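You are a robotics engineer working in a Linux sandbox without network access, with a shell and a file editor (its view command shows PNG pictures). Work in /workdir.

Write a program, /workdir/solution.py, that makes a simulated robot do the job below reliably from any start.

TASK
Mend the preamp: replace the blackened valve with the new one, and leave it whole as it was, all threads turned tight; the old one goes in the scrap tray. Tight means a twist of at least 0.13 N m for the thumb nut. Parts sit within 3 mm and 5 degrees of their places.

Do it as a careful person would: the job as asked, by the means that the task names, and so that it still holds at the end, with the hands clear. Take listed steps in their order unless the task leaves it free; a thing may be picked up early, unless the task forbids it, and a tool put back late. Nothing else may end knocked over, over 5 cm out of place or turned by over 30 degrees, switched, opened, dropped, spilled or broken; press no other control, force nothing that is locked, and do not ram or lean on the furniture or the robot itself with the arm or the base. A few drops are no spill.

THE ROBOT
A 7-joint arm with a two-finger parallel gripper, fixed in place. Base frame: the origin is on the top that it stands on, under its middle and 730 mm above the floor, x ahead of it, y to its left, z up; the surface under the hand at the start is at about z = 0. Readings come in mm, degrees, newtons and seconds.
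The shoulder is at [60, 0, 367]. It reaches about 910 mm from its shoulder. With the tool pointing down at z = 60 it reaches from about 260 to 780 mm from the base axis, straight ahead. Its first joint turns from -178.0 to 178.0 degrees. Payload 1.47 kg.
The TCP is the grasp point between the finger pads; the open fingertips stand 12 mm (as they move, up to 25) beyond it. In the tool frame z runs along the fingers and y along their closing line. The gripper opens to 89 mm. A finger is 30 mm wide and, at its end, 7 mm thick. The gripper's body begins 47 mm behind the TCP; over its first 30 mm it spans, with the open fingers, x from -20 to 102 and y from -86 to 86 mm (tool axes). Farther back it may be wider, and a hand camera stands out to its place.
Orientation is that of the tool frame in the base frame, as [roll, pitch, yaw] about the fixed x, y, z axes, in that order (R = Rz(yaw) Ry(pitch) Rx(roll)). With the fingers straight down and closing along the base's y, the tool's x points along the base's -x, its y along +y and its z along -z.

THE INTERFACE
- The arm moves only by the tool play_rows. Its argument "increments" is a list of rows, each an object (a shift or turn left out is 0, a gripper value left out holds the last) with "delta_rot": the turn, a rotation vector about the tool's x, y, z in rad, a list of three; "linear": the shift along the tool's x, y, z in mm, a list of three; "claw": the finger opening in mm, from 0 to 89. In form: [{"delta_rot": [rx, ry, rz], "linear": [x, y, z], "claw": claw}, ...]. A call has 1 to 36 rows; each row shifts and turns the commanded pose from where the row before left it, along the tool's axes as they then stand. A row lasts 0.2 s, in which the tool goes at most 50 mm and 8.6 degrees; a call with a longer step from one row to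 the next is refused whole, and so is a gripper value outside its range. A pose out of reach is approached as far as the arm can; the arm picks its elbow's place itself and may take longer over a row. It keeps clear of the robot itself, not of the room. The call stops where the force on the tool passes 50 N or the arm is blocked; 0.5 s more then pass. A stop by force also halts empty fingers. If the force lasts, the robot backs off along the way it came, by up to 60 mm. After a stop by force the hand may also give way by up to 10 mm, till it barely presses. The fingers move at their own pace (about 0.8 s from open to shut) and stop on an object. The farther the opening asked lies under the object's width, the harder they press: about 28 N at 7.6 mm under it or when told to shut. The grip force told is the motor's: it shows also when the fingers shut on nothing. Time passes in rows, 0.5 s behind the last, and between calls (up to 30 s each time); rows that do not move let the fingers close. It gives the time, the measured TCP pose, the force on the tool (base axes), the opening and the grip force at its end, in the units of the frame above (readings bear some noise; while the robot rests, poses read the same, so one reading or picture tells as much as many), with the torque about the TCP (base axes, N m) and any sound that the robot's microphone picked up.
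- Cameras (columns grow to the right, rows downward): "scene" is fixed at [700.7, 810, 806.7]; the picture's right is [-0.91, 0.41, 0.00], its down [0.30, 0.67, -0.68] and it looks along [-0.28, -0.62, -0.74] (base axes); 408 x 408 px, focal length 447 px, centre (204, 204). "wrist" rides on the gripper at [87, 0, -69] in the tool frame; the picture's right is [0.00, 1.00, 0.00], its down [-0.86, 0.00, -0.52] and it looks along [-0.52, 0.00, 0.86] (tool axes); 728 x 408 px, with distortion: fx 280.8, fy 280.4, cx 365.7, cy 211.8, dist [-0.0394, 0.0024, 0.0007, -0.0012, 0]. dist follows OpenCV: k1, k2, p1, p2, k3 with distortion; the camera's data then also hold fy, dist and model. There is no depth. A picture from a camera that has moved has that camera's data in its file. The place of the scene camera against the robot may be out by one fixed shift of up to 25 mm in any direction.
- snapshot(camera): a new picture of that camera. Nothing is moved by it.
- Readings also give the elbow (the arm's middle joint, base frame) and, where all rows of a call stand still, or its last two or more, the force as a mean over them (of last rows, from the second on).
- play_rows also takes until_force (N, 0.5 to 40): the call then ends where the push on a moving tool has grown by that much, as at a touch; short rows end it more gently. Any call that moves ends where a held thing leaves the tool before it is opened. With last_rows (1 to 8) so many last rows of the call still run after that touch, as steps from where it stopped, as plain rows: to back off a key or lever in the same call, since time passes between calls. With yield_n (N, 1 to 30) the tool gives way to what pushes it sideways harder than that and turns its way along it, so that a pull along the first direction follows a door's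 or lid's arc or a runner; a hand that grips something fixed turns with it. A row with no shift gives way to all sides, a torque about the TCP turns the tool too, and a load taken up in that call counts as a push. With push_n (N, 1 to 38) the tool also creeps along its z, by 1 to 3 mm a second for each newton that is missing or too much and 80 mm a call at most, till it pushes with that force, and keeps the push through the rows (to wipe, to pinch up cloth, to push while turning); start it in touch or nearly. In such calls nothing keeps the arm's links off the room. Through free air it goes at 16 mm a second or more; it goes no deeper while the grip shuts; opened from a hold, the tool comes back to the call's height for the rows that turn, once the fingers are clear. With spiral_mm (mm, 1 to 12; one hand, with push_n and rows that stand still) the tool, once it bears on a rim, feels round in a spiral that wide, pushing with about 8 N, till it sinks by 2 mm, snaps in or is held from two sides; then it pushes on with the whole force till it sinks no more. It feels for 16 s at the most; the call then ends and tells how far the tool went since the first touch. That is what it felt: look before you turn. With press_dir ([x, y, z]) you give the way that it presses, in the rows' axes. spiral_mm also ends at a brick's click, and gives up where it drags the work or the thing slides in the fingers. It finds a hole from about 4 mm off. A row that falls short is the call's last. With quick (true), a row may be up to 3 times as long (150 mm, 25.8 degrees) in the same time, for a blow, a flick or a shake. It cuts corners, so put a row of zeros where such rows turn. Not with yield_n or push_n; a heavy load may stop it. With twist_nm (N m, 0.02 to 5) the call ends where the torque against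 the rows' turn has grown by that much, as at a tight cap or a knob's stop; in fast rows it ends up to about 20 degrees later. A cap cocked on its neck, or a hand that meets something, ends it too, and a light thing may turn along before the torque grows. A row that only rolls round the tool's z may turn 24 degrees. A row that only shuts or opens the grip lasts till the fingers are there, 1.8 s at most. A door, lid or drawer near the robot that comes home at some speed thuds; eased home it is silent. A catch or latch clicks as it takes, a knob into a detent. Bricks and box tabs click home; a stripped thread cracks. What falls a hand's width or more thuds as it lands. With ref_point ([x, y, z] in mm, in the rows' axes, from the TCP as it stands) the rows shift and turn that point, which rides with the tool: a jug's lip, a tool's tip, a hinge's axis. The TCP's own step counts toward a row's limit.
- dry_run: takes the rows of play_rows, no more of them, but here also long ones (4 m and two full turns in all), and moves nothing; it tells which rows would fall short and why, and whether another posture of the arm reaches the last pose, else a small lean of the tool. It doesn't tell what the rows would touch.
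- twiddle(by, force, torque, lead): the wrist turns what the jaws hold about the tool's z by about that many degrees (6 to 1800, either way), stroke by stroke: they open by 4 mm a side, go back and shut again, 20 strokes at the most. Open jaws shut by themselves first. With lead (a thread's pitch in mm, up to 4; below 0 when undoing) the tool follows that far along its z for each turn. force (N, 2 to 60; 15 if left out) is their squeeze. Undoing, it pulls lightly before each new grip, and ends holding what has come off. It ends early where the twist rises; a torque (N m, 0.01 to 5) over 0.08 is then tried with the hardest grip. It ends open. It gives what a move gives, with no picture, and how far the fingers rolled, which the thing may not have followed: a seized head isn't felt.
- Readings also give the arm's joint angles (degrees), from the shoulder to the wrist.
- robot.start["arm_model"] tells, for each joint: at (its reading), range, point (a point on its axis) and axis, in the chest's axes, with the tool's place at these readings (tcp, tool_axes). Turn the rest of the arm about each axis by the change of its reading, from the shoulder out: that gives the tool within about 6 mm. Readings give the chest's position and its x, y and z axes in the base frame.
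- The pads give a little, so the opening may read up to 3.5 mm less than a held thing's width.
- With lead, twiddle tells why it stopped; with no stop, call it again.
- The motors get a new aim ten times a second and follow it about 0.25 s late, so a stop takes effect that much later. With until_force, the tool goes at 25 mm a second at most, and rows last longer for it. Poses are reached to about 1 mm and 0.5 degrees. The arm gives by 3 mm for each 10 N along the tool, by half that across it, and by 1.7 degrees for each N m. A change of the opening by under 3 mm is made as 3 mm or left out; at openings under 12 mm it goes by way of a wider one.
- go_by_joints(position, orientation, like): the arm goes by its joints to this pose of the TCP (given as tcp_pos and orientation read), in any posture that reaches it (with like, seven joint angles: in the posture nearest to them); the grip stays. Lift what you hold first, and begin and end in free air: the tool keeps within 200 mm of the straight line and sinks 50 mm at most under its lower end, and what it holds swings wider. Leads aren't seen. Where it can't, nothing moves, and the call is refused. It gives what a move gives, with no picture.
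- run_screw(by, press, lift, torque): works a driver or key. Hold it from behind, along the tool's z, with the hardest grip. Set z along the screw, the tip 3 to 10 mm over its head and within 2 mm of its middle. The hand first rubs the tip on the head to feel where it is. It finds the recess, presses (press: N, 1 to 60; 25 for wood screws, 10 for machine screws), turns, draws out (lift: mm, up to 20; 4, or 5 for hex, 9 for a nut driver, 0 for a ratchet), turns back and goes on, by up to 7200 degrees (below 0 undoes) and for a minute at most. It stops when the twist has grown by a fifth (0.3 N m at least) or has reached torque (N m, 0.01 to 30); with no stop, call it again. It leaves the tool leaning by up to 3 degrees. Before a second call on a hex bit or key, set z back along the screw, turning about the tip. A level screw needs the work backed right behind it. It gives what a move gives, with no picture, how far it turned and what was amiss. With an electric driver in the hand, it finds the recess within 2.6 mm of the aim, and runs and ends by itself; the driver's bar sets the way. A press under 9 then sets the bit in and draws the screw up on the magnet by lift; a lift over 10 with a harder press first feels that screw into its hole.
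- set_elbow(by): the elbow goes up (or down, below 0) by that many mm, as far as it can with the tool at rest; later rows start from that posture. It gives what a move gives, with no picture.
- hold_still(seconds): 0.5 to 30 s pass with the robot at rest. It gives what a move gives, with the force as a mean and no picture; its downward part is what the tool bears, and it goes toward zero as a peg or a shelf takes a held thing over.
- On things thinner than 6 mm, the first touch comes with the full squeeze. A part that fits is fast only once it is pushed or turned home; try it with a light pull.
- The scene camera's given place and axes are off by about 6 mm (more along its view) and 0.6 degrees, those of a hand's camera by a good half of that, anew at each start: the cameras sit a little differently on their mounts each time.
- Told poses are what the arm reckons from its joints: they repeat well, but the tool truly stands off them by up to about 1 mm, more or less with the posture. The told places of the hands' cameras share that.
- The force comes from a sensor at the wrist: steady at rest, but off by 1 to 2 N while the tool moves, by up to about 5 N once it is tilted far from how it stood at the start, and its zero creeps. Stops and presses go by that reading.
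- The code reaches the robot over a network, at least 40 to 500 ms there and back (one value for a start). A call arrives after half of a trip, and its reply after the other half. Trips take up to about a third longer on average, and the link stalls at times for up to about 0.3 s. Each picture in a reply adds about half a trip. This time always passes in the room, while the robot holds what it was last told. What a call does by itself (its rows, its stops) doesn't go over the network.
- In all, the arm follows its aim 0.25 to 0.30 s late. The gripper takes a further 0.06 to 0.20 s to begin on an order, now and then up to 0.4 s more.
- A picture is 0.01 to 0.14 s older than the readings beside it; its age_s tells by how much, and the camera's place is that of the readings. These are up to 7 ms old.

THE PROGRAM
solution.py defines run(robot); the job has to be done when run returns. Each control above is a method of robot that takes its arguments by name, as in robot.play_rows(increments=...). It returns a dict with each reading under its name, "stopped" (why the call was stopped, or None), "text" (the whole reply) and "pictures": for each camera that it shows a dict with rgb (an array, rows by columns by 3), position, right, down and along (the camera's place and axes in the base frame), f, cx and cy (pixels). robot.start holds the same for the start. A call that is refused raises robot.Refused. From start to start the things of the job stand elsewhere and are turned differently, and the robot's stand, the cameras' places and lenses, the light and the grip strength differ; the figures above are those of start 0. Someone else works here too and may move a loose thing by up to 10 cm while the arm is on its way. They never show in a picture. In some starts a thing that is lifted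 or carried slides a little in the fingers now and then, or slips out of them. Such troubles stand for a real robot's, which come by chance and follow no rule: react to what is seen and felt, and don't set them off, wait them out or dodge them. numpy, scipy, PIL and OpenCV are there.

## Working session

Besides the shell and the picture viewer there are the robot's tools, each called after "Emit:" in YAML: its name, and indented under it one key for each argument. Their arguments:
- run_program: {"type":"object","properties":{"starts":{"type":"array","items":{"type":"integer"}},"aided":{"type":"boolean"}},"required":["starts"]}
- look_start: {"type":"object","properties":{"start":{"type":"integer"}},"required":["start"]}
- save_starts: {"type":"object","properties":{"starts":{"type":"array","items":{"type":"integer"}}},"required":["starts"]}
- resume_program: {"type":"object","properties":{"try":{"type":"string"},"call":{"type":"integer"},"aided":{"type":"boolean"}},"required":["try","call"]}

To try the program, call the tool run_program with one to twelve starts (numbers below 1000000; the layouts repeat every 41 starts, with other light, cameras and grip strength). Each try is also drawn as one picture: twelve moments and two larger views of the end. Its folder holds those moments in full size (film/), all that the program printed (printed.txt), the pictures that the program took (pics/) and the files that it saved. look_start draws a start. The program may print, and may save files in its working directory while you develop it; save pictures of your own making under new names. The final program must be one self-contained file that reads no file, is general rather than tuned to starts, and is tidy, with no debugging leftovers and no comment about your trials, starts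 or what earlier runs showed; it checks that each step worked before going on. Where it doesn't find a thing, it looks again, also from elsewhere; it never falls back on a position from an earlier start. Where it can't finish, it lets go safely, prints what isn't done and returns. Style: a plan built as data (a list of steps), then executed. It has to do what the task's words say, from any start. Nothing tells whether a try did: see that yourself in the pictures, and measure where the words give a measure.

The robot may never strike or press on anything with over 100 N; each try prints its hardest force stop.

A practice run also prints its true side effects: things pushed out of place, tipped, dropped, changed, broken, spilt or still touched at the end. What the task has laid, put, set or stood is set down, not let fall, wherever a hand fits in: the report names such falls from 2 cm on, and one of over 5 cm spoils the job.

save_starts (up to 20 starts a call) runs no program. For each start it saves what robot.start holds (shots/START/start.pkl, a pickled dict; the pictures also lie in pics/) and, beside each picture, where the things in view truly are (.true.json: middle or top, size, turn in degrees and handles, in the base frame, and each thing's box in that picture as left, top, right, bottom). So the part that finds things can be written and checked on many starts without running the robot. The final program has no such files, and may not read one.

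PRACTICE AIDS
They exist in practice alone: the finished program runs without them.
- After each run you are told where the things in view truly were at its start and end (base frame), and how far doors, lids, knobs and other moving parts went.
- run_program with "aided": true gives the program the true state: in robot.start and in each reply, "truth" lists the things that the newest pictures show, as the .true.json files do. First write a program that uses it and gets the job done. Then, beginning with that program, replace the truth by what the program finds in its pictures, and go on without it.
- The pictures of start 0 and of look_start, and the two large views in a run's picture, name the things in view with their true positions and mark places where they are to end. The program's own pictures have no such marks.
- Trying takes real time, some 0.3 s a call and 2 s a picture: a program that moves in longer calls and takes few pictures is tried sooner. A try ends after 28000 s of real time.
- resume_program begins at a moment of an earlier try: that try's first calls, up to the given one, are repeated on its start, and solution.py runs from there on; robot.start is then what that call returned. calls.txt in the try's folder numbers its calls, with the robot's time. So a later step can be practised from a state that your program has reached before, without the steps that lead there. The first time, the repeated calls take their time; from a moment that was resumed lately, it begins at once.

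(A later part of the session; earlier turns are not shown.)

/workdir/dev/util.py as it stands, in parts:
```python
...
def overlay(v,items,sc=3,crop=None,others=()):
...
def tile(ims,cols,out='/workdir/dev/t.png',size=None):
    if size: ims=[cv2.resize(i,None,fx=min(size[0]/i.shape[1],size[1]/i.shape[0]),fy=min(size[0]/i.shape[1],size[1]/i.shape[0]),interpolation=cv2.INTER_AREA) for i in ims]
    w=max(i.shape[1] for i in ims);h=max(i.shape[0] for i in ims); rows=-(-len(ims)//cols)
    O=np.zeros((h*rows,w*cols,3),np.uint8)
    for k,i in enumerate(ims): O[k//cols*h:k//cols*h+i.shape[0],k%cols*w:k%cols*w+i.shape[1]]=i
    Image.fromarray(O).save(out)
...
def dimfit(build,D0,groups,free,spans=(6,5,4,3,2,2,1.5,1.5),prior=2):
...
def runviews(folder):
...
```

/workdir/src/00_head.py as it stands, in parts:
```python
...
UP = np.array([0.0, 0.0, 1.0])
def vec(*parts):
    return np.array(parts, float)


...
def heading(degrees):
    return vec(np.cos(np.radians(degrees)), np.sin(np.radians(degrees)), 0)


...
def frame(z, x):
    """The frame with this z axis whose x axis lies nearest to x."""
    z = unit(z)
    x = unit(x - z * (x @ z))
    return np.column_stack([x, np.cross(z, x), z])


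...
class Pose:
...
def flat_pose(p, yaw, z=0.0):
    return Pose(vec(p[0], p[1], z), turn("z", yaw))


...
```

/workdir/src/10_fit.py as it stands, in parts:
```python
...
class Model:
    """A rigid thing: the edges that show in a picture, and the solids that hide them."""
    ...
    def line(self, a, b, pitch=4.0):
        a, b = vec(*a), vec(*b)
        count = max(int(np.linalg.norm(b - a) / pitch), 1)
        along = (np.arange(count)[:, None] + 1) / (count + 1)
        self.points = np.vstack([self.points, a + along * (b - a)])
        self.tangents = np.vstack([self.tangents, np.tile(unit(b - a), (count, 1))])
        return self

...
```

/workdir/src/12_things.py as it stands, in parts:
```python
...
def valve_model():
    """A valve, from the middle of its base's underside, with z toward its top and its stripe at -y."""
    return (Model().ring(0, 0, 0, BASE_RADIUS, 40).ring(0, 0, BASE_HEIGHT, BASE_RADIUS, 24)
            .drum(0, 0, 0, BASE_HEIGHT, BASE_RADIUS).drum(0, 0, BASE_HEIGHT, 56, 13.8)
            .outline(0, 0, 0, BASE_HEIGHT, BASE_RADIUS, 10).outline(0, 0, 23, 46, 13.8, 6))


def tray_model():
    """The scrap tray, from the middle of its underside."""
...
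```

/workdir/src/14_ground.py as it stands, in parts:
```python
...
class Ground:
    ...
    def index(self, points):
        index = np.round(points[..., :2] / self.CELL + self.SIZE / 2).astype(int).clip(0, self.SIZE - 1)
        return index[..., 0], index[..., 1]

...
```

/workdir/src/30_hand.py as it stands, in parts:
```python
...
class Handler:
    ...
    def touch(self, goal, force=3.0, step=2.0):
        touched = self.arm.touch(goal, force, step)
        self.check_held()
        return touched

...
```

```bash
cd /workdir && cat > dev/tr <<'E'
#!/bin/bash
# tr run start from-pattern count
sed -n "/$3/,\$p" /workdir/runs/$1_start$2/trace.txt | grep -v 'survey\|travel<\|^$' | sed -e 's/stopped in row \([0-9]*\): the force on the tool changed by as much as was asked.*/touch@\1/' -e "s/{'until_force': \(.*\)}/uf\1/" -e 's/, /,/g' -e 's/  */ /g' | uniq | cut -c1-${5:-170} | head -${4:-40}
E
chmod +x dev/tr; dev/tr 022 0 '== calib' 60 | grep -v '^#'| head -12; dev/tr 022 5 '== bring' 24; dev/tr 022 7 '== lay' 75 | grep -v search
```

```text
== calibrate the hand camera 2
 search [(0.76,[531,377]),(0.63,[522,346]),(0.6,[550,404]),(0.52,[572,421])]
 seen preamp True [531.13 376.62 0. ] -110.00 err [-6. -0.5] true z 58.0 yaw -114.0 tilt 0
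 fit 514 match 0.53 moved [ 3.63 1.64 -0. ] [ 0. -0. -2.24]
 FAILED the pictures of the preamp don't agree
 search [(0.84,[542,376]),(0.71,[548,392]),(0.59,[535,354]),(0.51,[444,-446])]
 seen preamp True [541.82 375.81 0. ] -114.00 err [ 4.3 -2.5] true z 58.0 yaw -114.0 tilt 0
 search [(0.94,[502,66]),(0.75,[464,82]),(0.73,[530,76]),(0.72,[540,49])]
 seen scrap tray True [501.5 66. 0. ] 66.50 err [ 3.5 -1. ] true z 4.0 yaw 67.0 tilt None
 search [(0.88,[393,215]),(0.64,[365,-121]),(0.61,[403,241]),(0.54,[78,784])]
 search [(0.53,[362,-142]),(0.52,[346,-127]),(0.51,[76,792]),(0.5,[392,228])]
 seen new valve True [393.39 215.22 15. ] 51.50 err [ 3.9 -3.2] true z 15.0 yaw 122.0 tilt 92
== bring the preamp within reach 3
#22 look
 fit 514 match 0.98 moved [ 0.2 0.01 -0.06] [ 0.2 0.01 -0.04]
 seen preamp True [596.43 393.99 -0.06] -110.86 err [ 1.2 -0.4] true z 58.0 yaw -111.0 tilt 0
#23 30.70 come_down<close_on<slide_preamp [595.9,394.4,154.2] az -110.80 q7 147 F [0.2,0.2,0.1] Mz 0.00 gap 60.00 
#24 33.10 touch<touch<come_down uf6 [596.1,394.2,121.1] az -110.80 q7 146 F [0.1,0.1,0.2] Mz -0.01 gap 60.00 
#25 34.90 grip<shut_on<close_on [595.0,394.4,120.9] az -110.70 q7 146 F [-2.2,-0.4,0.6] Mz 0.06 gap 44.00 
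#26 36.40 touch<touch<slide_preamp uf15 [591.5,391.8,120.8] az -110.20 q7 146 F [-7.4,-4.6,3.2] Mz 0.27 gap 44.00 STOP touch@5
#27 38.50 grip<slide_preamp<draw_near [591.5,391.8,120.8] az -110.20 q7 146 F [0.2,0.2,0.0] Mz -0.01 gap 59.60 
#28 39.50 slide_preamp<draw_near [594.6,392.4,165.6] az -110.90 q7 146 F [0.2,0.2,-0.2] Mz -0.01 gap 59.60 
#29 look
 fit 514 match 1.00 moved [ 0.12 0.3 -0.13] [ 0.18 -0.01 0.5 ]
 seen preamp True [593.05 391.69 -0.13] -110.36 err [ 1.9 -0.6] true z 58.0 yaw -110.0 tilt 0
 FAILED the preamp doesn't slide as it should
#30 41.20 grip<recover [594.4,392.7,165.8] az -110.90 q7 146 F [0.3,0.2,-0.2] Mz -0.01 gap 73.60 
#31 43.80 touch<touch<recover uf15 [594.9,392.6,210.8] az -110.90 q7 146 F [0.2,0.1,0.0] Mz -0.02 gap 73.60 
#34 look
#36 look
#38 look
 search [(0.85,[591,389]),(0.69,[599,410]),(0.65,[584,369]),(0.53,[833,-322])]
 seen preamp True [591.32 389.31 0. ] -109.50 err [ 0.3 -2.7] true z 58.0 yaw -110.0 tilt 0
 search [(0.91,[638,140]),(0.75,[627,158]),(0.72,[664,131]),(0.7,[631,110])]
 seen scrap tray True [638. 140.5 0. ] 33.00 err [ 6. -1.5] true z 4.0 yaw 33.0 tilt None
 search [(0.89,[775,215]),(0.62,[89,850]),(0.55,[65,881]),(0.5,[460,-5])]
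== lay the blackened valve in the scrap tray 5
#148 look
 best(27) 90 match 0.57 moved [ 0.43 -5.26 -0. ] [-0. 0. 0.34]
 seen scrap tray True [494.93 -65.76 -0. ] 134.84 err [ -0.1 -30.8] true z 4.0 yaw -135.0 tilt None
#151 273.30 touch<touch<set_down uf5 [509.2,-51.6,66.5] az -135.10 q7 156 F [0.0,1.0,-0.2] Mz 0.12 gap 27.50 STOP touch@8
#152 274.20 set_down<scrap_old_valve [508.9,-51.0,94.0] az -135.10 q7 156 F [0.1,0.4,0.0] Mz 0.06 gap 27.50 
 FAILED the blackened valve doesn't come to rest where it should
#153 276.60 touch<touch<recover uf15 [533.2,-26.9,122.9] az -135.10 q7 154 F [-0.1,0.6,-0.5] Mz 0.08 gap 27.50 
#157 look
#158 283.60 touch<touch<set_down uf5 [626.2,291.2,54.2] az -15.30 q7 140 F [-0.3,0.9,-0.1] Mz -0.08 gap 27.50 
#159 285.80 touch<touch<set_down uf3.0 [626.5,290.7,45.2] az -15.40 q7 141 F [0.1,1.3,0.6] Mz -0.11 gap 27.50 STOP touch@8
#160 286.50 set_down<park<put_aside [626.4,290.8,45.8] az -15.40 q7 141 F [0.2,1.1,-0.1] Mz -0.13 gap 27.50 
#161 287.70 grip<set_down<park [626.5,290.8,45.9] az -15.40 q7 141 F [0.2,0.8,0.4] Mz -0.10 gap 46.40 
#162 288.90 set_down<park<put_aside [593.1,299.7,74.6] az -15.40 q7 141 F [-0.3,1.1,0.3] Mz -0.11 gap 46.40 
#165 look
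#167 look
#169 look
 seen preamp True [350.37 101.5 0. ] -113.00 err [2.9 2.5] true z 58.0 yaw -115.0 tilt 0
 seen scrap tray True [497.5 -36.5 0. ] 45.00 err [ 0.5 -3.5] true z 4.0 yaw -134.0 tilt None
 seen guard True [630.5 123. 10.1] 89.50 err [-0.5 1. ] true z 5.0 yaw 90.0 tilt 0
 seen left thumb nut True [512.5 106.5 0. ] 0.50 err [0.5 1.5] true z 7.0 yaw -60.0 tilt 0
 seen right thumb nut True [555. 61. 0.] 9.00 err [0. 1.] true z 7.0 yaw 101.0 tilt 0
 seen blackened valve True [656.93 272.25 15. ] 160.50 err [1.4 1.6] true z 15.0 yaw -113.0 tilt 92
 seen new valve True [485.57 262.75 15. ] 23.50 err [0.5 2.7] true z 15.0 yaw 103.0 tilt 92
#172 look
 best(27) 64 match 0.69 moved [ 5.37 -0.66 -0.07] [ 4.81 0.53 -0.15]
 seen blackened valve True [655.22 272.34 14.93] 163.83 err [-0.6 0.9] true z 15.0 yaw -113.0 tilt 92
#173 307.40 come_down<close_on<pick_up [615.0,286.1,60.5] az -17.50 q7 45 F [0.1,0.5,-0.1] Mz -0.01 gap 50.00 
#174 309.80 touch<touch<come_down uf6 [615.8,285.7,26.9] az -17.50 q7 45 F [-0.1,0.6,0.2] Mz 0.00 gap 50.00 
#175 311.40 grip<shut_on<close_on [615.4,285.7,27.0] az -17.60 q7 45 F [-0.2,0.7,0.4] Mz -0.01 gap 27.50 
 hold [42. -0. 12.07] [ -1.43 88.81 178.57]
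#176 312.60 pick_up<fetch_valve<scrap_old_valve [614.8,285.3,36.6] az -17.60 q7 45 F [-0.2,0.8,-0.3] Mz 0.00 gap 27.50 
#177 314.10 pick_up<fetch_valve<scrap_old_valve [614.5,285.6,70.9] az -17.60 q7 45 F [-0.2,1.1,-0.3] Mz -0.01 gap 27.50 
#180 look
 best(7) 90 match 0.98 moved [-1.75 -3.07 0. ] [ 0. -0. -1.17]
 seen scrap tray True [506.75 -41.07 0. ] 45.83 err [ 9.7 -8.1] true z 4.0 yaw -134.0 tilt None
#183 326.30 touch<touch<set_down uf5 [517.4,-50.7,40.2] az 135.60 q7 -142 F [-0.2,0.4,-0.5] Mz 0.00 gap 27.50 
#184 328.50 touch<touch<set_down uf3.0 [518.2,-50.9,31.2] az 135.60 q7 -142 F [0.0,0.8,0.5] Mz 0.00 gap 27.50 STOP touch@8
#185 329.20 set_down<scrap_old_valve [517.2,-50.8,31.3] az 135.60 q7 -142 F [0.1,0.7,0.5] Mz -0.01 gap 27.50 
#186 330.40 grip<set_down<scrap_old_valve [517.1,-50.8,31.2] az 136.10 q7 -142 F [-0.1,0.5,0.1] Mz -0.01 gap 40.00 
#187 331.80 set_down<scrap_old_valve [516.9,-50.6,76.2] az 136.10 q7 -142 F [-0.4,0.6,-0.3] Mz -0.01 gap 40.00 
#190 look
 best(27) 64 match 0.74 moved [-2.64 -4.75 -0.26] [ 4.01 0.16 -0.17]
 seen blackened valve True [493.93 -15.85 18.74] -42.38 err [1.8 0.6] true z 18.0 yaw 42.0 tilt 92
== fit the new valve 11
#193 look
 best(27) 64 match 0.60 moved [ 5.66 -0.76 -0.79] [-2.48 -0.21 0.19]
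 seen new valve True [482. 256.24 14.21] 23.23 err [-3.6 -2.6] true z 15.0 yaw 103.0 tilt 92
#194 341.70 come_down<close_on<pick_up [519.5,275.5,61.2] az 26.50 q7 5 F [-0.3,0.6,-0.2] Mz 0.01 gap 50.00 
#195 344.10 touch<touch<come_down uf6 [519.7,275.1,27.7] az 26.40 q7 6 F [0.3,0.6,0.0] Mz 0.00 gap 50.00 
#196 345.30 grip<shut_on<close_on [519.5,274.9,27.4] az 26.40 q7 6 F [0.2,0.4,0.1] Mz 0.00 gap 27.30 
 hold [-41.91 -0. 13.12] [ 3.01 87.97 3.01]
#197 346.50 pick_up<fetch_valve<stand_new_valve [519.8,275.2,37.3] az 26.40 q7 6 F [0.1,0.7,-0.6] Mz -0.01 gap 27.30 
#198 347.40 pick_up<fetch_valve<stand_new_valve [519.3,274.9,72.3] az 26.40 q7 5 F [-0.1,0.3,-0.8] Mz -0.01 gap 27.30 
#202 look
```

```bash
cd /workdir && dev/tr 022 7 '^#202' 42 | grep -v search; cat > dev/v5.py <<'E'
from util import *
V=runviews('/workdir/runs/022_start7'); ims=[]
for n,k,M in((148,'scrap tray',tray_model()),(180,'scrap tray',tray_model()),(193,'new valve',valve_model())):
    v=V[n]; ns=list(V); P=V[ns[ns.index(n)+1]].parts[k]
    if n==148: P=flat_pose((494.93,-65.76),134.84)
    if n==193: P=Pose(vec(482,256.24,14.2),frame(heading(26.4)-.03*UP,UP))
    ims.append(overlay(v,[(M,P)],1))
ims+=[v.rgb.astype(np.uint8) for v in list(V.values())[-3:]]
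tile(ims,2)
E
cd dev && python v5.py
```

```text
#202 look
#203 355.80 touch<touch<set_down uf5 [532.7,191.7,38.5] az 120.20 q7 -100 F [0.0,0.1,-0.6] Mz 0.00 gap 27.30 
#204 357.90 touch<touch<set_down uf3.0 [533.5,191.5,27.9] az 120.20 q7 -100 F [-0.1,0.6,0.0] Mz 0.00 gap 27.30 STOP touch@8
#205 358.70 set_down<park<stand_new_valve [533.5,191.5,27.9] az 120.20 q7 -100 F [-0.2,0.6,-0.2] Mz 0.00 gap 27.30 
#206 359.60 grip<set_down<park [533.3,191.5,27.9] az 120.20 q7 -100 F [0.0,0.9,-0.6] Mz 0.00 gap 45.90 
#207 361.00 set_down<park<stand_new_valve [533.2,190.1,73.6] az 120.20 q7 -100 F [-0.4,0.9,-0.1] Mz 0.00 gap 45.90 
#211 look
 best(1) 64 match 1.00 moved [-3.2 1.07 -0.32] [-4.83 -0.19 0. ]
 seen new valve True [553.39 161.08 14.68] 125.20 err [0.6 1.6] true z 15.0 yaw -165.0 tilt 92
#212 370.40 come_down<close_on<pick_up [513.7,227.5,47.4] az -59.40 q7 150 F [0.2,0.8,0.2] Mz -0.06 gap 50.00 
#213 372.80 touch<touch<come_down uf6 [527.7,204.1,28.4] az -59.50 q7 151 F [0.0,0.9,0.0] Mz -0.04 gap 50.00 
#214 374.00 grip<shut_on<close_on [527.8,204.4,28.8] az -59.60 q7 151 F [0.4,1.3,0.4] Mz -0.07 gap 27.30 
 hold [17.21 -0. 49.35] [179.94 36.81 -0.1 ]
#215 375.20 pick_up<stand_new_valve<fit_new_valve [528.0,204.4,39.1] az -59.50 q7 151 F [0.1,0.5,-0.6] Mz -0.03 gap 27.30 
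#216 376.20 pick_up<stand_new_valve<fit_new_valve [508.8,236.4,54.9] az -59.50 q7 150 F [0.3,1.4,-0.1] Mz -0.10 gap 27.30 
#217 look
 best(1) 64 match 0.96 moved [-1.4 -0.17 -0.68] [-0.07 -0.85 -0.02]
 grasp [16.33 1.28 49.27] [179.89 37.66 -0.08]
#221 look
#222 386.20 touch<touch<set_down uf5 [521.6,192.9,62.6] az 44.90 q7 -13 F [-0.2,0.6,0.2] Mz 0.07 gap 27.30 STOP touch@8
#223 387.80 set_down<park<stand_new_valve [520.9,192.6,93.3] az 44.90 q7 -13 F [-0.2,0.8,-0.4] Mz 0.07 gap 27.30 
 FAILED the new valve doesn't come to rest where it should
#224 390.40 touch<touch<recover uf15 [540.1,212.2,129.0] az 44.90 q7 -14 F [0.1,0.7,-0.2] Mz 0.05 gap 27.30 
#228 look
#229 396.60 touch<touch<set_down uf5 [522.3,193.4,62.3] az 44.90 q7 -12 F [0.0,0.9,0.0] Mz 0.07 gap 27.30 STOP touch@8
#230 397.40 set_down<park<put_aside [519.3,191.6,93.2] az 44.90 q7 -13 F [-0.3,0.6,-1.2] Mz 0.08 gap 27.30 
 FAILED the new valve doesn't come to rest where it should
#231 400.60 touch<touch<recover uf15 [540.6,212.3,130.3] az 44.90 q7 -14 F [-0.2,0.6,-0.3] Mz 0.07 gap 27.30 
#235 look
#236 406.80 touch<touch<set_down uf5 [522.2,193.3,62.5] az 44.90 q7 -12 F [0.3,1.1,0.3] Mz 0.07 gap 27.30 STOP touch@8
#237 408.40 set_down<park<put_aside [521.6,193.4,92.9] az 44.90 q7 -13 F [0.1,1.1,-0.8] Mz 0.08 gap 27.30 
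 FAILED the new valve doesn't come to rest where it should
```

View /workdir/dev/t.png

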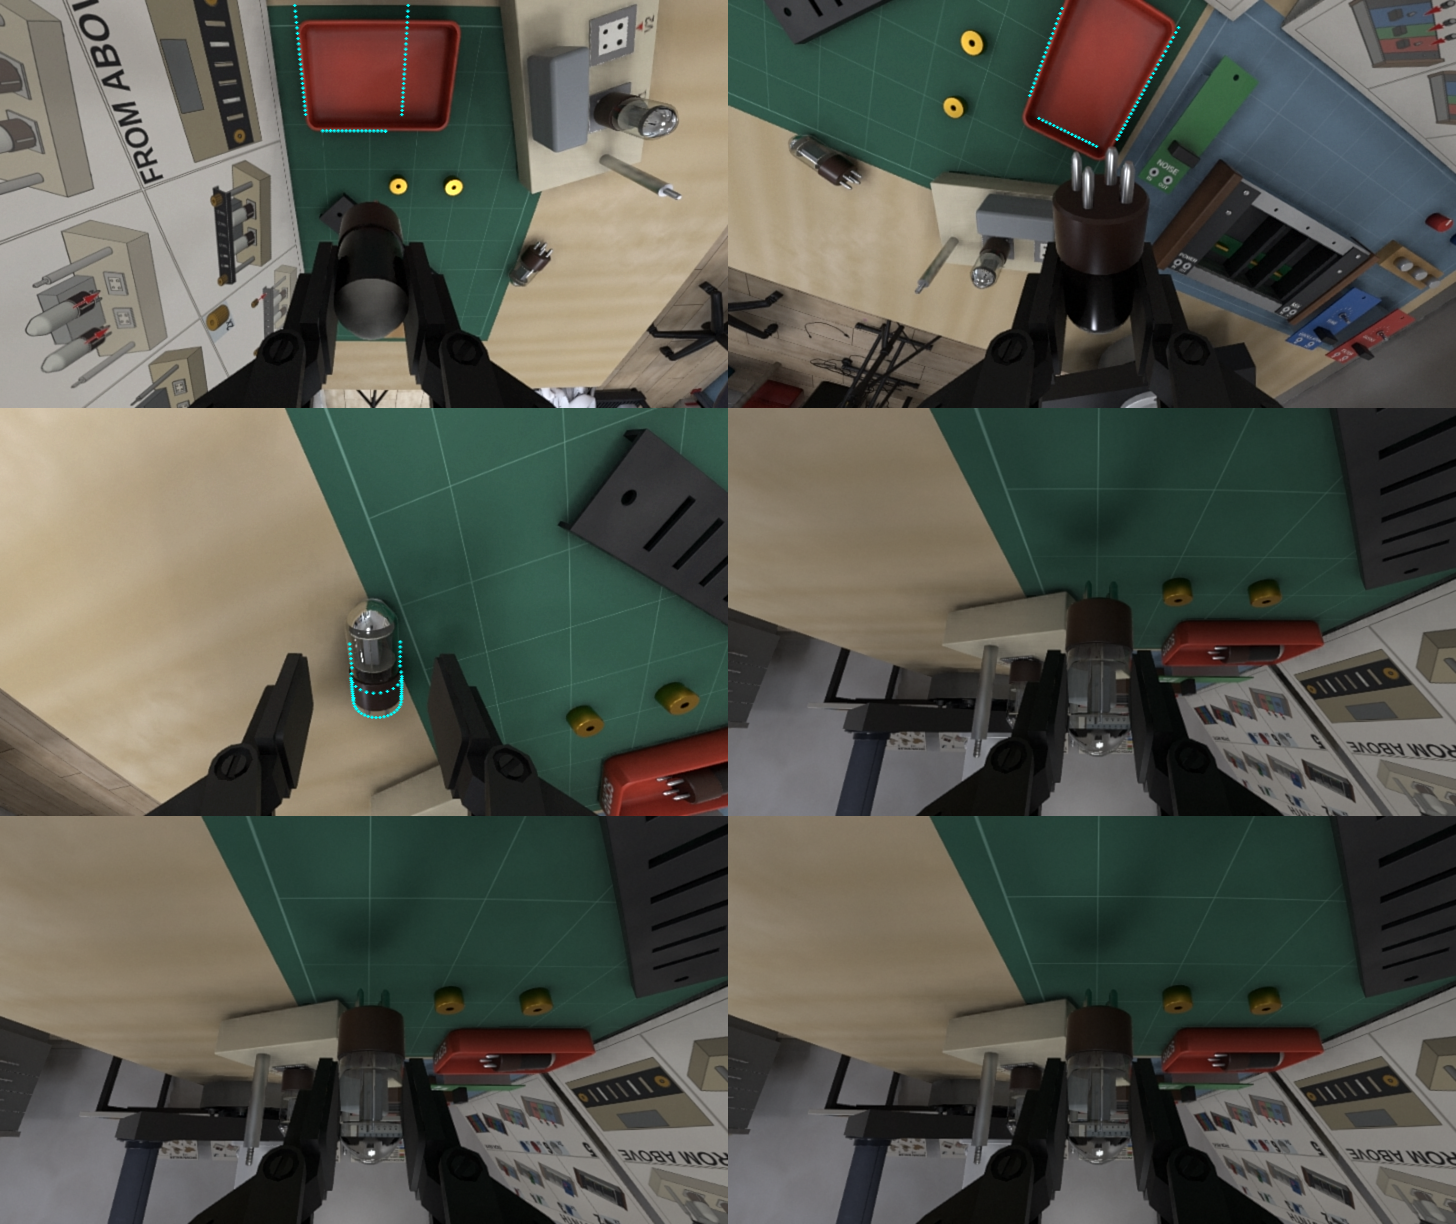

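```bash
cd /workdir && sed -n '26,36p' runs/022_start5/calls.txt | cut -c1-150; cat > dev/t1.py <<'E'
from util import *
V=runviews('/workdir/runs/022_start7'); V2=runviews('/workdir/runs/021_start0')
def build(D):
    m=Model()
    for s in(-1,1): m.line((D.a*s,-54,D.h),(D.a*s,54,D.h)); m.line((-32,D.b*s,D.h),(32,D.b*s,D.h))
    return m
sl=vec(5,5,1e-3,1e-5,1e-5,.1)
m,ps=dimfit(build,dict(a=44,b=66.5,h=25),[[[V[148],V[165],V[167],V[169]],flat_pose((496,-35),45),sl],[[V[180],V[190]],flat_pose((497,-33),46),sl],[[V2[169]],flat_pose((498,67),67),sl]],['a','b','h'],spans=(4,3,2,2,1.5,1.5))
print([(p.p,p.yaw) for p in ps])
tile([overlay(v,[(m,p)],3,'auto') for v,p in((V[148],ps[0]),(V[190],ps[1]),(V2[169],ps[2]))],3)
E
cd dev; python t1.py; cat > /workdir/solution.py <<'E'
import numpy as np
def run(robot):
    def go(rows,**k):
        o=robot.play_rows(increments=rows,**k); print(o['tcp_pos'],o['orientation'],o['wrist_force'],o['moment'],o['finger_gap'],o['stopped'])
    for i in range(4): go([{'linear':[0,0,-2]},{},{}])
    go([{'linear':[0,0,2]}]*4+[{},{}])
    for i in range(4): go([{'linear':[2,2,0]}]*2+[{},{}])
E
```

```text
26 36.4 s play_rows
27 38.5 s play_rows
28 39.5 s play_rows
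29 39.7 s snapshot
30 41.2 s play_rows
31 43.8 s play_rows
32 45.5 s play_rows
33 49.3 s go_by_joints
34 49.4 s snapshot
35 51.0 s go_by_joints
36 51.1 s snapshot
res 0.22799690758758911 {'a': 44.4, 'b': 67.03, 'h': 21.21}
[(array([497.26, -33.74,  -0.  ]), 45.071243108174485), (array([497.67, -34.2 ,  -0.  ]), 45.776253995610894), (array([498.39,  67.61,   0.  ]), 66.57353522272896)]
```

View /workdir/dev/t.png

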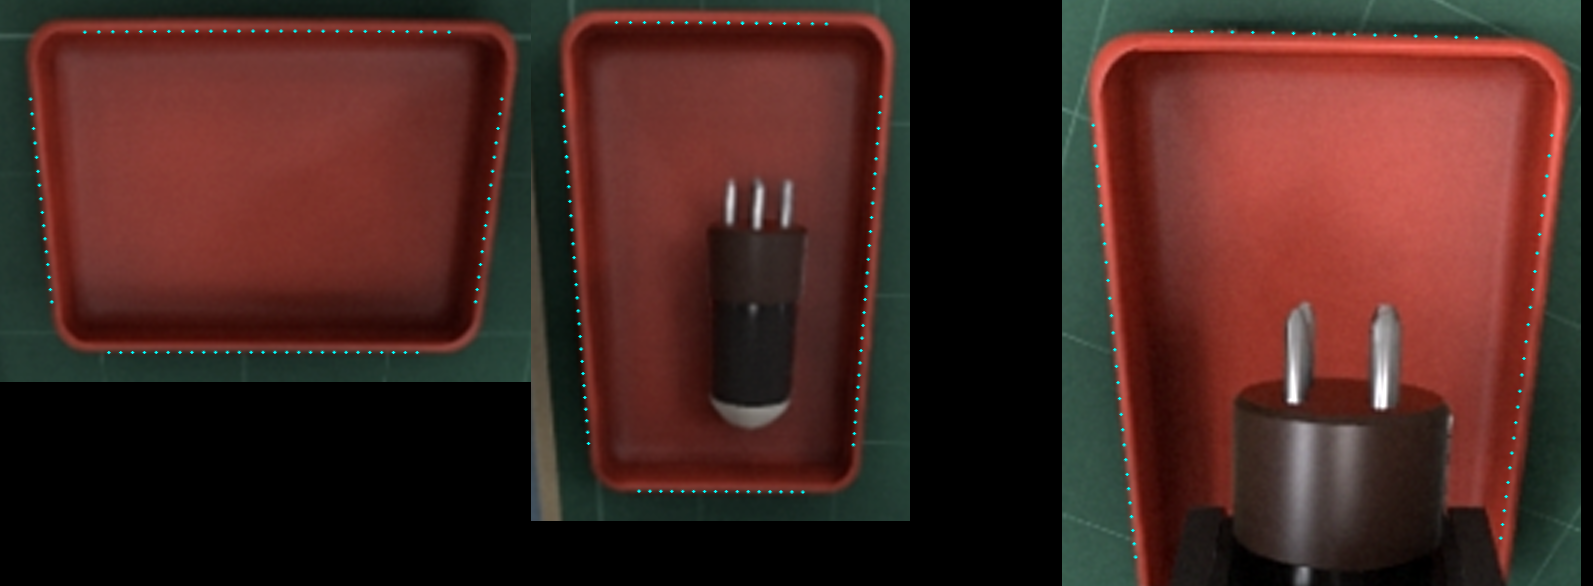

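```bash
cd /workdir && ls && wc -l src/*.py && cat src/00_head.py src/10_fit.py
```

```text
dev
pics
runs
shots
solution.py
src
start0
  129 src/00_head.py
  328 src/10_fit.py
  233 src/12_things.py
   80 src/14_ground.py
   91 src/16_bench.py
  160 src/20_arm.py
  273 src/30_hand.py
  443 src/40_job.py
 1737 total
"""Mend the valve preamp: nuts off, guard off, valves swapped, guard on, nuts tight.

Things are found in the hand camera's pictures by fitting the edges of simple
models to them; the same fit calibrates the camera on its mount.  The job is a
list of steps (see make_plan), each of which checks its own result.
Lengths are in mm, angles in degrees unless they are rotation vectors.
"""
from dataclasses import dataclass, field
from functools import cached_property
from itertools import product

import cv2
import numpy as np
from scipy import ndimage
from scipy.spatial.transform import Rotation


class Failed(Exception):
    """A step did not work, and may be tried again."""


# ------------------------------------------------------------------ geometry

UP = np.array([0.0, 0.0, 1.0])


def vec(*parts):
    return np.array(parts, float)


def unit(v):
    return v / np.maximum(np.linalg.norm(v, axis=-1, keepdims=True), 1e-9)


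def turn(axis, degrees):
    return Rotation.from_euler(axis, degrees, degrees=True).as_matrix()


def turn_by(rotvec):
    return Rotation.from_rotvec(rotvec).as_matrix()


def turn_between(a, b):
    """The rotation vector, in a's axes, that takes the frame a to the frame b."""
    return Rotation.from_matrix(a.T @ b).as_rotvec()


def heading(degrees):
    return vec(np.cos(np.radians(degrees)), np.sin(np.radians(degrees)), 0)


def azimuth(v):
    return float(np.degrees(np.arctan2(v[1], v[0])))


def wrap(degrees):
    return (degrees + 180) % 360 - 180


def frame(z, x):
    """The frame with this z axis whose x axis lies nearest to x."""
    z = unit(z)
    x = unit(x - z * (x @ z))
    return np.column_stack([x, np.cross(z, x), z])


def downward(degrees, lean=0.0):
    """Fingers down with the camera toward an azimuth, then leant so that they point that way."""
    return frame(-UP, heading(degrees)) @ turn("y", lean)


@dataclass
class Pose:
    p: np.ndarray
    R: np.ndarray = field(default_factory=lambda: np.eye(3))

    def __matmul__(self, other):
        return Pose(self.p + self.R @ other.p, self.R @ other.R)

    def __call__(self, points):
        return np.asarray(points, float) @ self.R.T + self.p

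    def inv(self):
        return Pose(-self.R.T @ self.p, self.R.T)

    def local(self, points):
        return (np.asarray(points, float) - self.p) @ self.R

    def shifted(self, by):
        return Pose(self.p + by, self.R)

    def raised(self, by):
        return self.shifted(UP * by)

    def backed(self, by):
        return self.shifted(-self.R[:, 2] * by)

    def nudged(self, step):
        """Moved by a shift and a rotation vector in its own axes."""
        return self @ Pose(step[:3], turn_by(step[3:]))

    @property
    def yaw(self):
        return azimuth(self.R[:, 0])

    @property
    def tilt(self):
        return float(np.degrees(np.arccos(np.clip(self.R[2, 2], -1, 1))))


def flat_pose(p, yaw, z=0.0):
    return Pose(vec(p[0], p[1], z), turn("z", yaw))


def grid(xs, ys, z):
    x, y = np.meshgrid(xs, ys, indexing="ij")
    return np.column_stack([x.ravel(), y.ravel(), np.full(x.size, float(z))])


def circle(radius, z, count):
    return np.array([heading(angle) * radius + UP * z for angle in np.arange(count) * 360 / count])


def border(half_x, half_y, z):
    """Points round an oblong."""
    along = vec(-0.75, -0.25, 0.25, 0.75)
    return np.vstack([grid(half_x * along, (-half_y, half_y), z), grid((-half_x, half_x), half_y * along, z)])


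# -------------------------------------------------------------------- models

def finger_tip(gap):
    """How far the fingertips stand beyond the TCP; they swing on 55 mm links."""
    return float(np.sqrt(55.0 ** 2 - (gap / 2 - 9) ** 2) - 30.0)


class Model:
    """A rigid thing: the edges that show in a picture, and the solids that hide them."""

    def __init__(self):
        self.points, self.tangents = np.zeros((0, 3)), np.zeros((0, 3))
        self.sides, self.boxes, self.drums = [], [], []

    def line(self, a, b, pitch=4.0):
        a, b = vec(*a), vec(*b)
        count = max(int(np.linalg.norm(b - a) / pitch), 1)
        along = (np.arange(count)[:, None] + 1) / (count + 1)
        self.points = np.vstack([self.points, a + along * (b - a)])
        self.tangents = np.vstack([self.tangents, np.tile(unit(b - a), (count, 1))])
        return self

    def loop(self, corners, pitch=4.0):
        for a, b in zip(corners, corners[1:] + corners[:1]):
            self.line(a, b, pitch)
        return self

    def oblong(self, x0, x1, y0, y1, z, pitch=4.0):
        return self.loop([(x0, y0, z), (x1, y0, z), (x1, y1, z), (x0, y1, z)], pitch)

    def ring(self, x, y, z, radius, count=24):
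        angle = (np.arange(count) + 0.5) * 2 * np.pi / count
        cos, sin, zero = np.cos(angle), np.sin(angle), np.zeros(count)
        self.points = np.vstack([self.points, np.c_[cos, sin, zero] * radius + (x, y, z)])
        self.tangents = np.vstack([self.tangents, np.c_[-sin, cos, zero]])
        return self

    def box(self, x0, x1, y0, y1, z0, z1):
        self.boxes.append((vec(x0, y0, z0), vec(x1, y1, z1)))
        return self

    def drum(self, x, y, z0, z1, radius):
        self.drums.append((x, y, z0, z1, radius))
        return self

    def outline(self, x, y, z0, z1, radius, count):
        """The two sides of an upright cylinder, wherever it is seen from."""
        self.sides.append((x, y, z0, z1, radius, count))
        return self

    def add(self, other, shift):
        """Take in another model, shifted."""
        x, y, z = shift
        self.points = np.vstack([self.points, other.points + shift])
        self.tangents = np.vstack([self.tangents, other.tangents])
        self.boxes += [(low + shift, high + shift) for low, high in other.boxes]
        for mine, theirs in ((self.drums, other.drums), (self.sides, other.sides)):
            mine += [(a + x, b + y, z0 + z, z1 + z, *rest) for a, b, z0, z1, *rest in theirs]
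        return self

    def edges(self, eye):
        """The edge points and their tangents as seen from a place in the model's frame."""
        points, tangents = [self.points], [self.tangents]
        for x, y, z0, z1, radius, count in self.sides:
            to_eye = eye[:2] - (x, y)
            distance = np.linalg.norm(to_eye)
            if distance < 1.5 * radius:
                continue
            heights = np.linspace(z0, z1, count + 2)[1:-1]
            for sign in (-1, 1):
                angle = np.arctan2(to_eye[1], to_eye[0]) + sign * np.arccos(radius / distance)
                foot = vec(x + radius * np.cos(angle), y + radius * np.sin(angle), 0)
                points.append(foot + heights[:, None] * UP)
                tangents.append(np.tile(UP, (count, 1)))
        return np.vstack(points), np.vstack(tangents)

    def hides(self, eye, points, grow=-0.3):
        """Which of the points lie behind the model's solids, all in the model's frame."""
        ray = points - eye
        ray[np.abs(ray) < 1e-9] = 1e-9
        end = 1 - 0.5 / np.linalg.norm(ray, axis=1)
        hidden = np.zeros(len(points), bool)
        for low, high in self.boxes:
            a, b = (low - grow - eye) / ray, (high + grow - eye) / ray
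            enter, leave = np.minimum(a, b).max(1), np.maximum(a, b).min(1)
            hidden |= np.maximum(enter, 0) < np.minimum(leave, end)
        flat = (ray[:, :2] ** 2).sum(1)
        for x, y, z0, z1, radius in self.drums:
            off = eye[:2] - (x, y)
            middle = -(ray[:, :2] @ off) / flat
            half = np.sqrt(np.maximum(middle ** 2 - (off @ off - (radius + grow) ** 2) / flat, 0))
            a, b = (z0 - grow - eye[2]) / ray[:, 2], (z1 + grow - eye[2]) / ray[:, 2]
            enter = np.maximum(middle - half, np.minimum(a, b))
            leave = np.minimum(middle + half, np.maximum(a, b))
            hidden |= np.maximum(enter, 0) < np.minimum(leave, end)
        return hidden

    def distance(self, points):
        """How far each point, in the model's frame, lies from the nearest solid."""
        gaps = [np.linalg.norm(np.maximum(np.maximum(low - points, points - high), 0), axis=-1)
                for low, high in self.boxes]
        for x, y, z0, z1, radius in self.drums:
            across = np.hypot(points[..., 0] - x, points[..., 1] - y) - radius
            along = np.maximum(z0 - points[..., 2], points[..., 2] - z1)
            gaps.append(np.hypot(np.maximum(across, 0), np.maximum(along, 0)))
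        return np.min(gaps, 0)

    def skin(self, pitch):
        """Points over the solids, to feel for obstacles with."""
        def spread(low, high):
            return np.linspace(low, high, int(np.ceil((high - low) / pitch)) + 1)

        points = []
        for low, high in self.boxes:
            lattice = np.array(list(product(*map(spread, low, high))))
            points.append(lattice[((lattice == low) | (lattice == high)).any(1)])
        for x, y, z0, z1, radius in self.drums:
            points += [circle(radius, z, max(int(2 * np.pi * radius / pitch), 8)) + (x, y, 0) for z in spread(z0, z1)]
        return np.vstack(points)


def hand_model(gap):
    """The fingers and the gripper's body, in the tool frame."""
    tip, half = finger_tip(gap), gap / 2
    model = Model().box(-38, 38, -55, 55, -160, -68)
    for inner, outer, width, z0, z1 in ((0, 7, 15, tip - 20, tip), (0, 15, 15, tip - 46, tip - 19),
                                        (4, 38, 18, tip - 72, tip - 46), (10, 70, 18, -100, tip - 62)):
        model.box(-width, width, half + inner, half + outer, z0, z1)
        model.box(-width, width, -half - outer, -half - inner, z0, z1)
    return model


def hand_skin(gap):
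    """Points over the fingers, the gripper, its camera and the wrist, in the tool frame."""
    tip, half = finger_tip(gap), gap / 2
    fingers = Model()
    body = (Model().box(-38, 38, -62, 62, -160, -68).box(78, 132, -20, 20, -110, -62)
            .box(-60, -33, -25, 25, -135, -98).drum(0, 0, -320, -160, 60))
    for side in (-1, 1):
        fingers.box(-15, 15, *sorted(side * (half + vec(0, 7))), tip - 20, tip)
        fingers.box(-15, 15, *sorted(side * (half + vec(15, 15))), tip - 46, tip - 19)
        fingers.box(-20, 20, *sorted(side * (half + vec(15, 42))), tip - 46, tip - 46)
        body.box(-20, 20, *sorted(side * (half + vec(42, 42))), -77, tip - 46)
    return np.vstack([fingers.skin(10), body.skin(32)])


# ------------------------------------------------------------------ pictures

class View:
    """A picture, with its camera's place and its blinds: the models and poses of what is in its way."""

    def __init__(self, picture, mount=None):
        self.rgb = np.asarray(picture["rgb"], np.float32)
        self.told = Pose(np.array(picture["position"], float),
                         np.column_stack([picture[k] for k in ("right", "down", "along")]))
        self.focal = vec(picture["f"], picture.get("fy", picture["f"]))
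        self.centre = vec(picture["cx"], picture["cy"])
        self.dist = np.array(picture.get("dist", np.zeros(5)), float)
        self.mount = np.zeros(6) if mount is None else mount
        self.tool, self.blinds = None, []
        self.tone = np.sqrt(cv2.GaussianBlur(self.rgb, (0, 0), 0.6) + 10)

    @property
    def camera(self):
        return self.told.nudged(self.mount)

    def pixels(self, seen):
        """Where points that are given in the camera's frame show."""
        k1, k2, p1, p2, k3 = self.dist
        xy = np.clip(seen[..., :2] / np.maximum(seen[..., 2:], 1e-3), -2, 2)
        x, y = xy[..., 0], xy[..., 1]
        r2 = x * x + y * y
        gain = 1 + r2 * (k1 + r2 * (k2 + r2 * k3))
        return np.stack([x * gain + 2 * p1 * x * y + p2 * (r2 + 2 * x * x),
                         y * gain + p1 * (r2 + 2 * y * y) + 2 * p2 * x * y], -1) * self.focal + self.centre

    def project(self, points):
        return self.pixels(self.camera.local(points))

    def rays(self, pixels):
        """The directions, in the base frame, in which these pixels look."""
        target = np.asarray(pixels, float)
        xy = (target - self.centre) / self.focal
        for _ in range(8):
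            seen = np.concatenate([xy, np.ones_like(xy[..., :1])], -1)
            xy = xy + (target - self.pixels(seen)) / self.focal
        return unit(np.concatenate([xy, np.ones_like(xy[..., :1])], -1)) @ self.camera.R.T

    def at_height(self, pixels, z):
        rays, eye = self.rays(pixels), self.camera.p
        return eye + rays * ((z - eye[2]) / np.minimum(rays[..., 2:], -1e-3))

    def shows(self, points, margin=3, grow=1.5, owner=None):
        """Which points lie in the picture and clear of the blinds, other than the model that owns them."""
        camera = self.camera
        seen = camera.local(points)
        uv = self.pixels(seen)
        rows, columns = self.rgb.shape[:2]
        inside = (seen[:, 2] > 10) & np.all((uv > margin) & (uv < vec(columns, rows) - 1 - margin), 1)
        for model, pose in self.blinds:
            if model is not owner:
                inside &= ~model.hides(pose.local(camera.p), pose.local(points), grow)
        return inside

    def sample(self, image, uv):
        """The image's values at these pixels, interpolated."""
        flat = uv.reshape(-1, 2).astype(np.float32)
        padded = np.resize(flat, (len(flat) // 1024 + 1, 1024, 2))
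        values = cv2.remap(image, padded, None, cv2.INTER_LINEAR, borderMode=cv2.BORDER_REPLICATE)
        return values.reshape(-1, *image.shape[2:])[:len(flat)].reshape(uv.shape[:-1] + image.shape[2:])

    def colours(self, points):
        return self.sample(self.rgb, self.project(points))

    @cached_property
    def hues(self):
        """For each pixel: the logarithms of red over green, of blue over green and of green."""
        red, green, blue = np.log(cv2.GaussianBlur(self.rgb, (0, 0), 0.9) + 6).transpose(2, 0, 1)
        return np.dstack([red - green, blue - green, green])

    @cached_property
    def clear(self):
        """For each pixel: 1 where it shows the room, 0 on the blinds and on the picture's border."""
        rows, columns = self.rgb.shape[:2]
        pixels = np.dstack(np.meshgrid(np.arange(1.5, columns, 4), np.arange(1.5, rows, 4)))
        shown = self.shows(self.camera.p + 400 * self.rays(pixels).reshape(-1, 3), grow=3.0)
        return cv2.resize(shown.reshape(pixels.shape[:2]).astype(np.float32), (columns, rows))


# ----------------------------------------------------------------- edge fits

def find_edges(view, uv, normals, span):
    """The offset along each normal to the likeliest edge within a span, and its strength."""
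    steps = np.arange(-span - 1.5, span + 1.6, 0.5)
    tangents = normals[:, ::-1] * (1, -1)
    lines = uv[:, None] + steps[:, None] * normals[:, None]
    profile = sum(view.sample(view.tone, lines + side * tangents[:, None]) for side in (-0.8, 0, 0.8)) / 3
    slope = np.linalg.norm(profile[:, 2:] - profile[:, :-2], axis=2)
    before, middle, after = slope[:, :-2], slope[:, 1:-1], slope[:, 2:]
    offsets = steps[2:-2]
    score = np.where((middle >= before) & (middle > after), np.sqrt(middle), 0)
    score = score * np.exp(-0.5 * (offsets / (0.8 * span)) ** 2)
    at = np.arange(len(uv)), score.argmax(1)
    bend = np.minimum(before[at] - 2 * middle[at] + after[at], -1e-6)
    offset = offsets[at[1]] + np.clip(0.25 * (before[at] - after[at]) / bend, -0.25, 0.25)
    return offset, np.where(score[at] > 0, middle[at], 0)


def edge_rows(view, model, pose, span):
    """A model's visible edge points: their offsets in pixels, weights and derivatives.

    The derivatives are by the model's pose and by the camera's mount, each in its own axes.
    """
    camera = view.camera
    eye = pose.local(camera.p)
    points, tangents = model.edges(eye)
    world = pose(points)
    keep = view.shows(world, margin=span + 2, owner=model) & ~model.hides(eye, points)
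    points, tangents, seen = points[keep], tangents[keep], camera.local(world[keep])
    if not len(points):
        return np.zeros(0), np.zeros(0), np.zeros((0, 12))
    to_camera = camera.R.T @ pose.R
    uv = view.pixels(seen)
    slopes = np.stack([view.pixels(seen + 0.01 * axis) - uv for axis in np.eye(3)], -1) / 0.01
    along = unit(np.einsum("nij,nj->ni", slopes, tangents @ to_camera.T))
    normals = along[:, ::-1] * (1, -1)
    offset, strength = find_edges(view, uv, normals, span)
    by_camera = np.einsum("ni,nij->nj", normals, slopes)
    by_model = by_camera @ to_camera
    rows = np.hstack([by_model, np.cross(points, by_model), -by_camera, -np.cross(seen, by_camera)])
    return offset, np.clip((strength - 0.15) / 0.6, 0, 1), rows


FREE = 1e4
ON_BENCH = vec(FREE, FREE, 1e-3, 1e-5, 1e-5, FREE)
NEAR_BENCH = vec(FREE, FREE, 1.0, 0.002, 0.002, FREE)
ROUND_ON_BENCH = vec(FREE, FREE, 0.3, 1e-5, 1e-5, 1e-5)
IN_JAWS = vec(3, 0.5, 2, 0.003, 0.04, 0.004)
MOUNT_SLACK = vec(4, 4, 4, 0.008, 0.008, 0.008)
POSE_SLACK = vec(0.25, 0.25, 0.25, 0.0006, 0.0006, 0.0006)


def fit(views, model, pose, slack=ON_BENCH, spans=(5, 4, 3, 2, 2, 1.5), axes=None, calibrate=False):
    """Move a model till its edges lie on those of the views.

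    slack says how far the pose may stray from the guess, along and about some axes (by default its own).
    With calibrate, the views' shared mount is fitted as well.
    Returns the pose and the share of the model's edge points that found an edge.
    """
    guess, mount, match = pose, views[0].mount, 0.0
    count = 12 if calibrate else 6
    spread = np.eye(12)
    if axes is not None:
        spread[:3, :3] = spread[3:6, 3:6] = guess.R.T @ axes
    prior = (spread * np.r_[slack, MOUNT_SLACK] ** -2.0 @ spread.T)[:count, :count]
    for span in spans:
        strayed = np.r_[guess.R.T @ (pose.p - guess.p), turn_between(guess.R, pose.R), mount]
        normal, pull = prior, -prior @ strayed[:count]
        found = []
        for view in views:
            offset, weight, rows = edge_rows(view, model, pose, span)
            found.append((np.abs(offset) < 1.0) & (weight > 0.1))
            weight = weight / (1 + (offset / (0.35 * span)) ** 2) / (0.4 * span) ** 2
            block, wish = rows.T @ (rows * weight[:, None]), rows.T @ (weight * offset)
            if len(views) > 1:
                # Each view's own pose is a little off, which limits what it can tell.
                lost = block[:, 6:] @ np.linalg.inv(block[6:, 6:] + np.diag(POSE_SLACK ** -2.0))
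                block, wish = block - lost @ block[6:], wish - lost @ wish[6:]
            normal, pull = normal + block[:count, :count], pull + wish[:count]
        step = np.linalg.solve(normal, pull)
        pose = pose.nudged(step[:6])
        if calibrate:
            mount += step[6:]
        found = np.concatenate(found)
        match = found.sum() / max(len(found), 12)
    return pose, match


def best_fit(views, model, guesses, slack, axes=None):
    """The fit that matches best from some guesses, of which the likeliest come first."""
    best = guesses[0], 0.0
    for guess in guesses:
        best = max(best, fit(views, model, guess, slack, axes=axes), key=lambda entry: entry[1])
        if best[1] > 0.85:
            break
    return best
```

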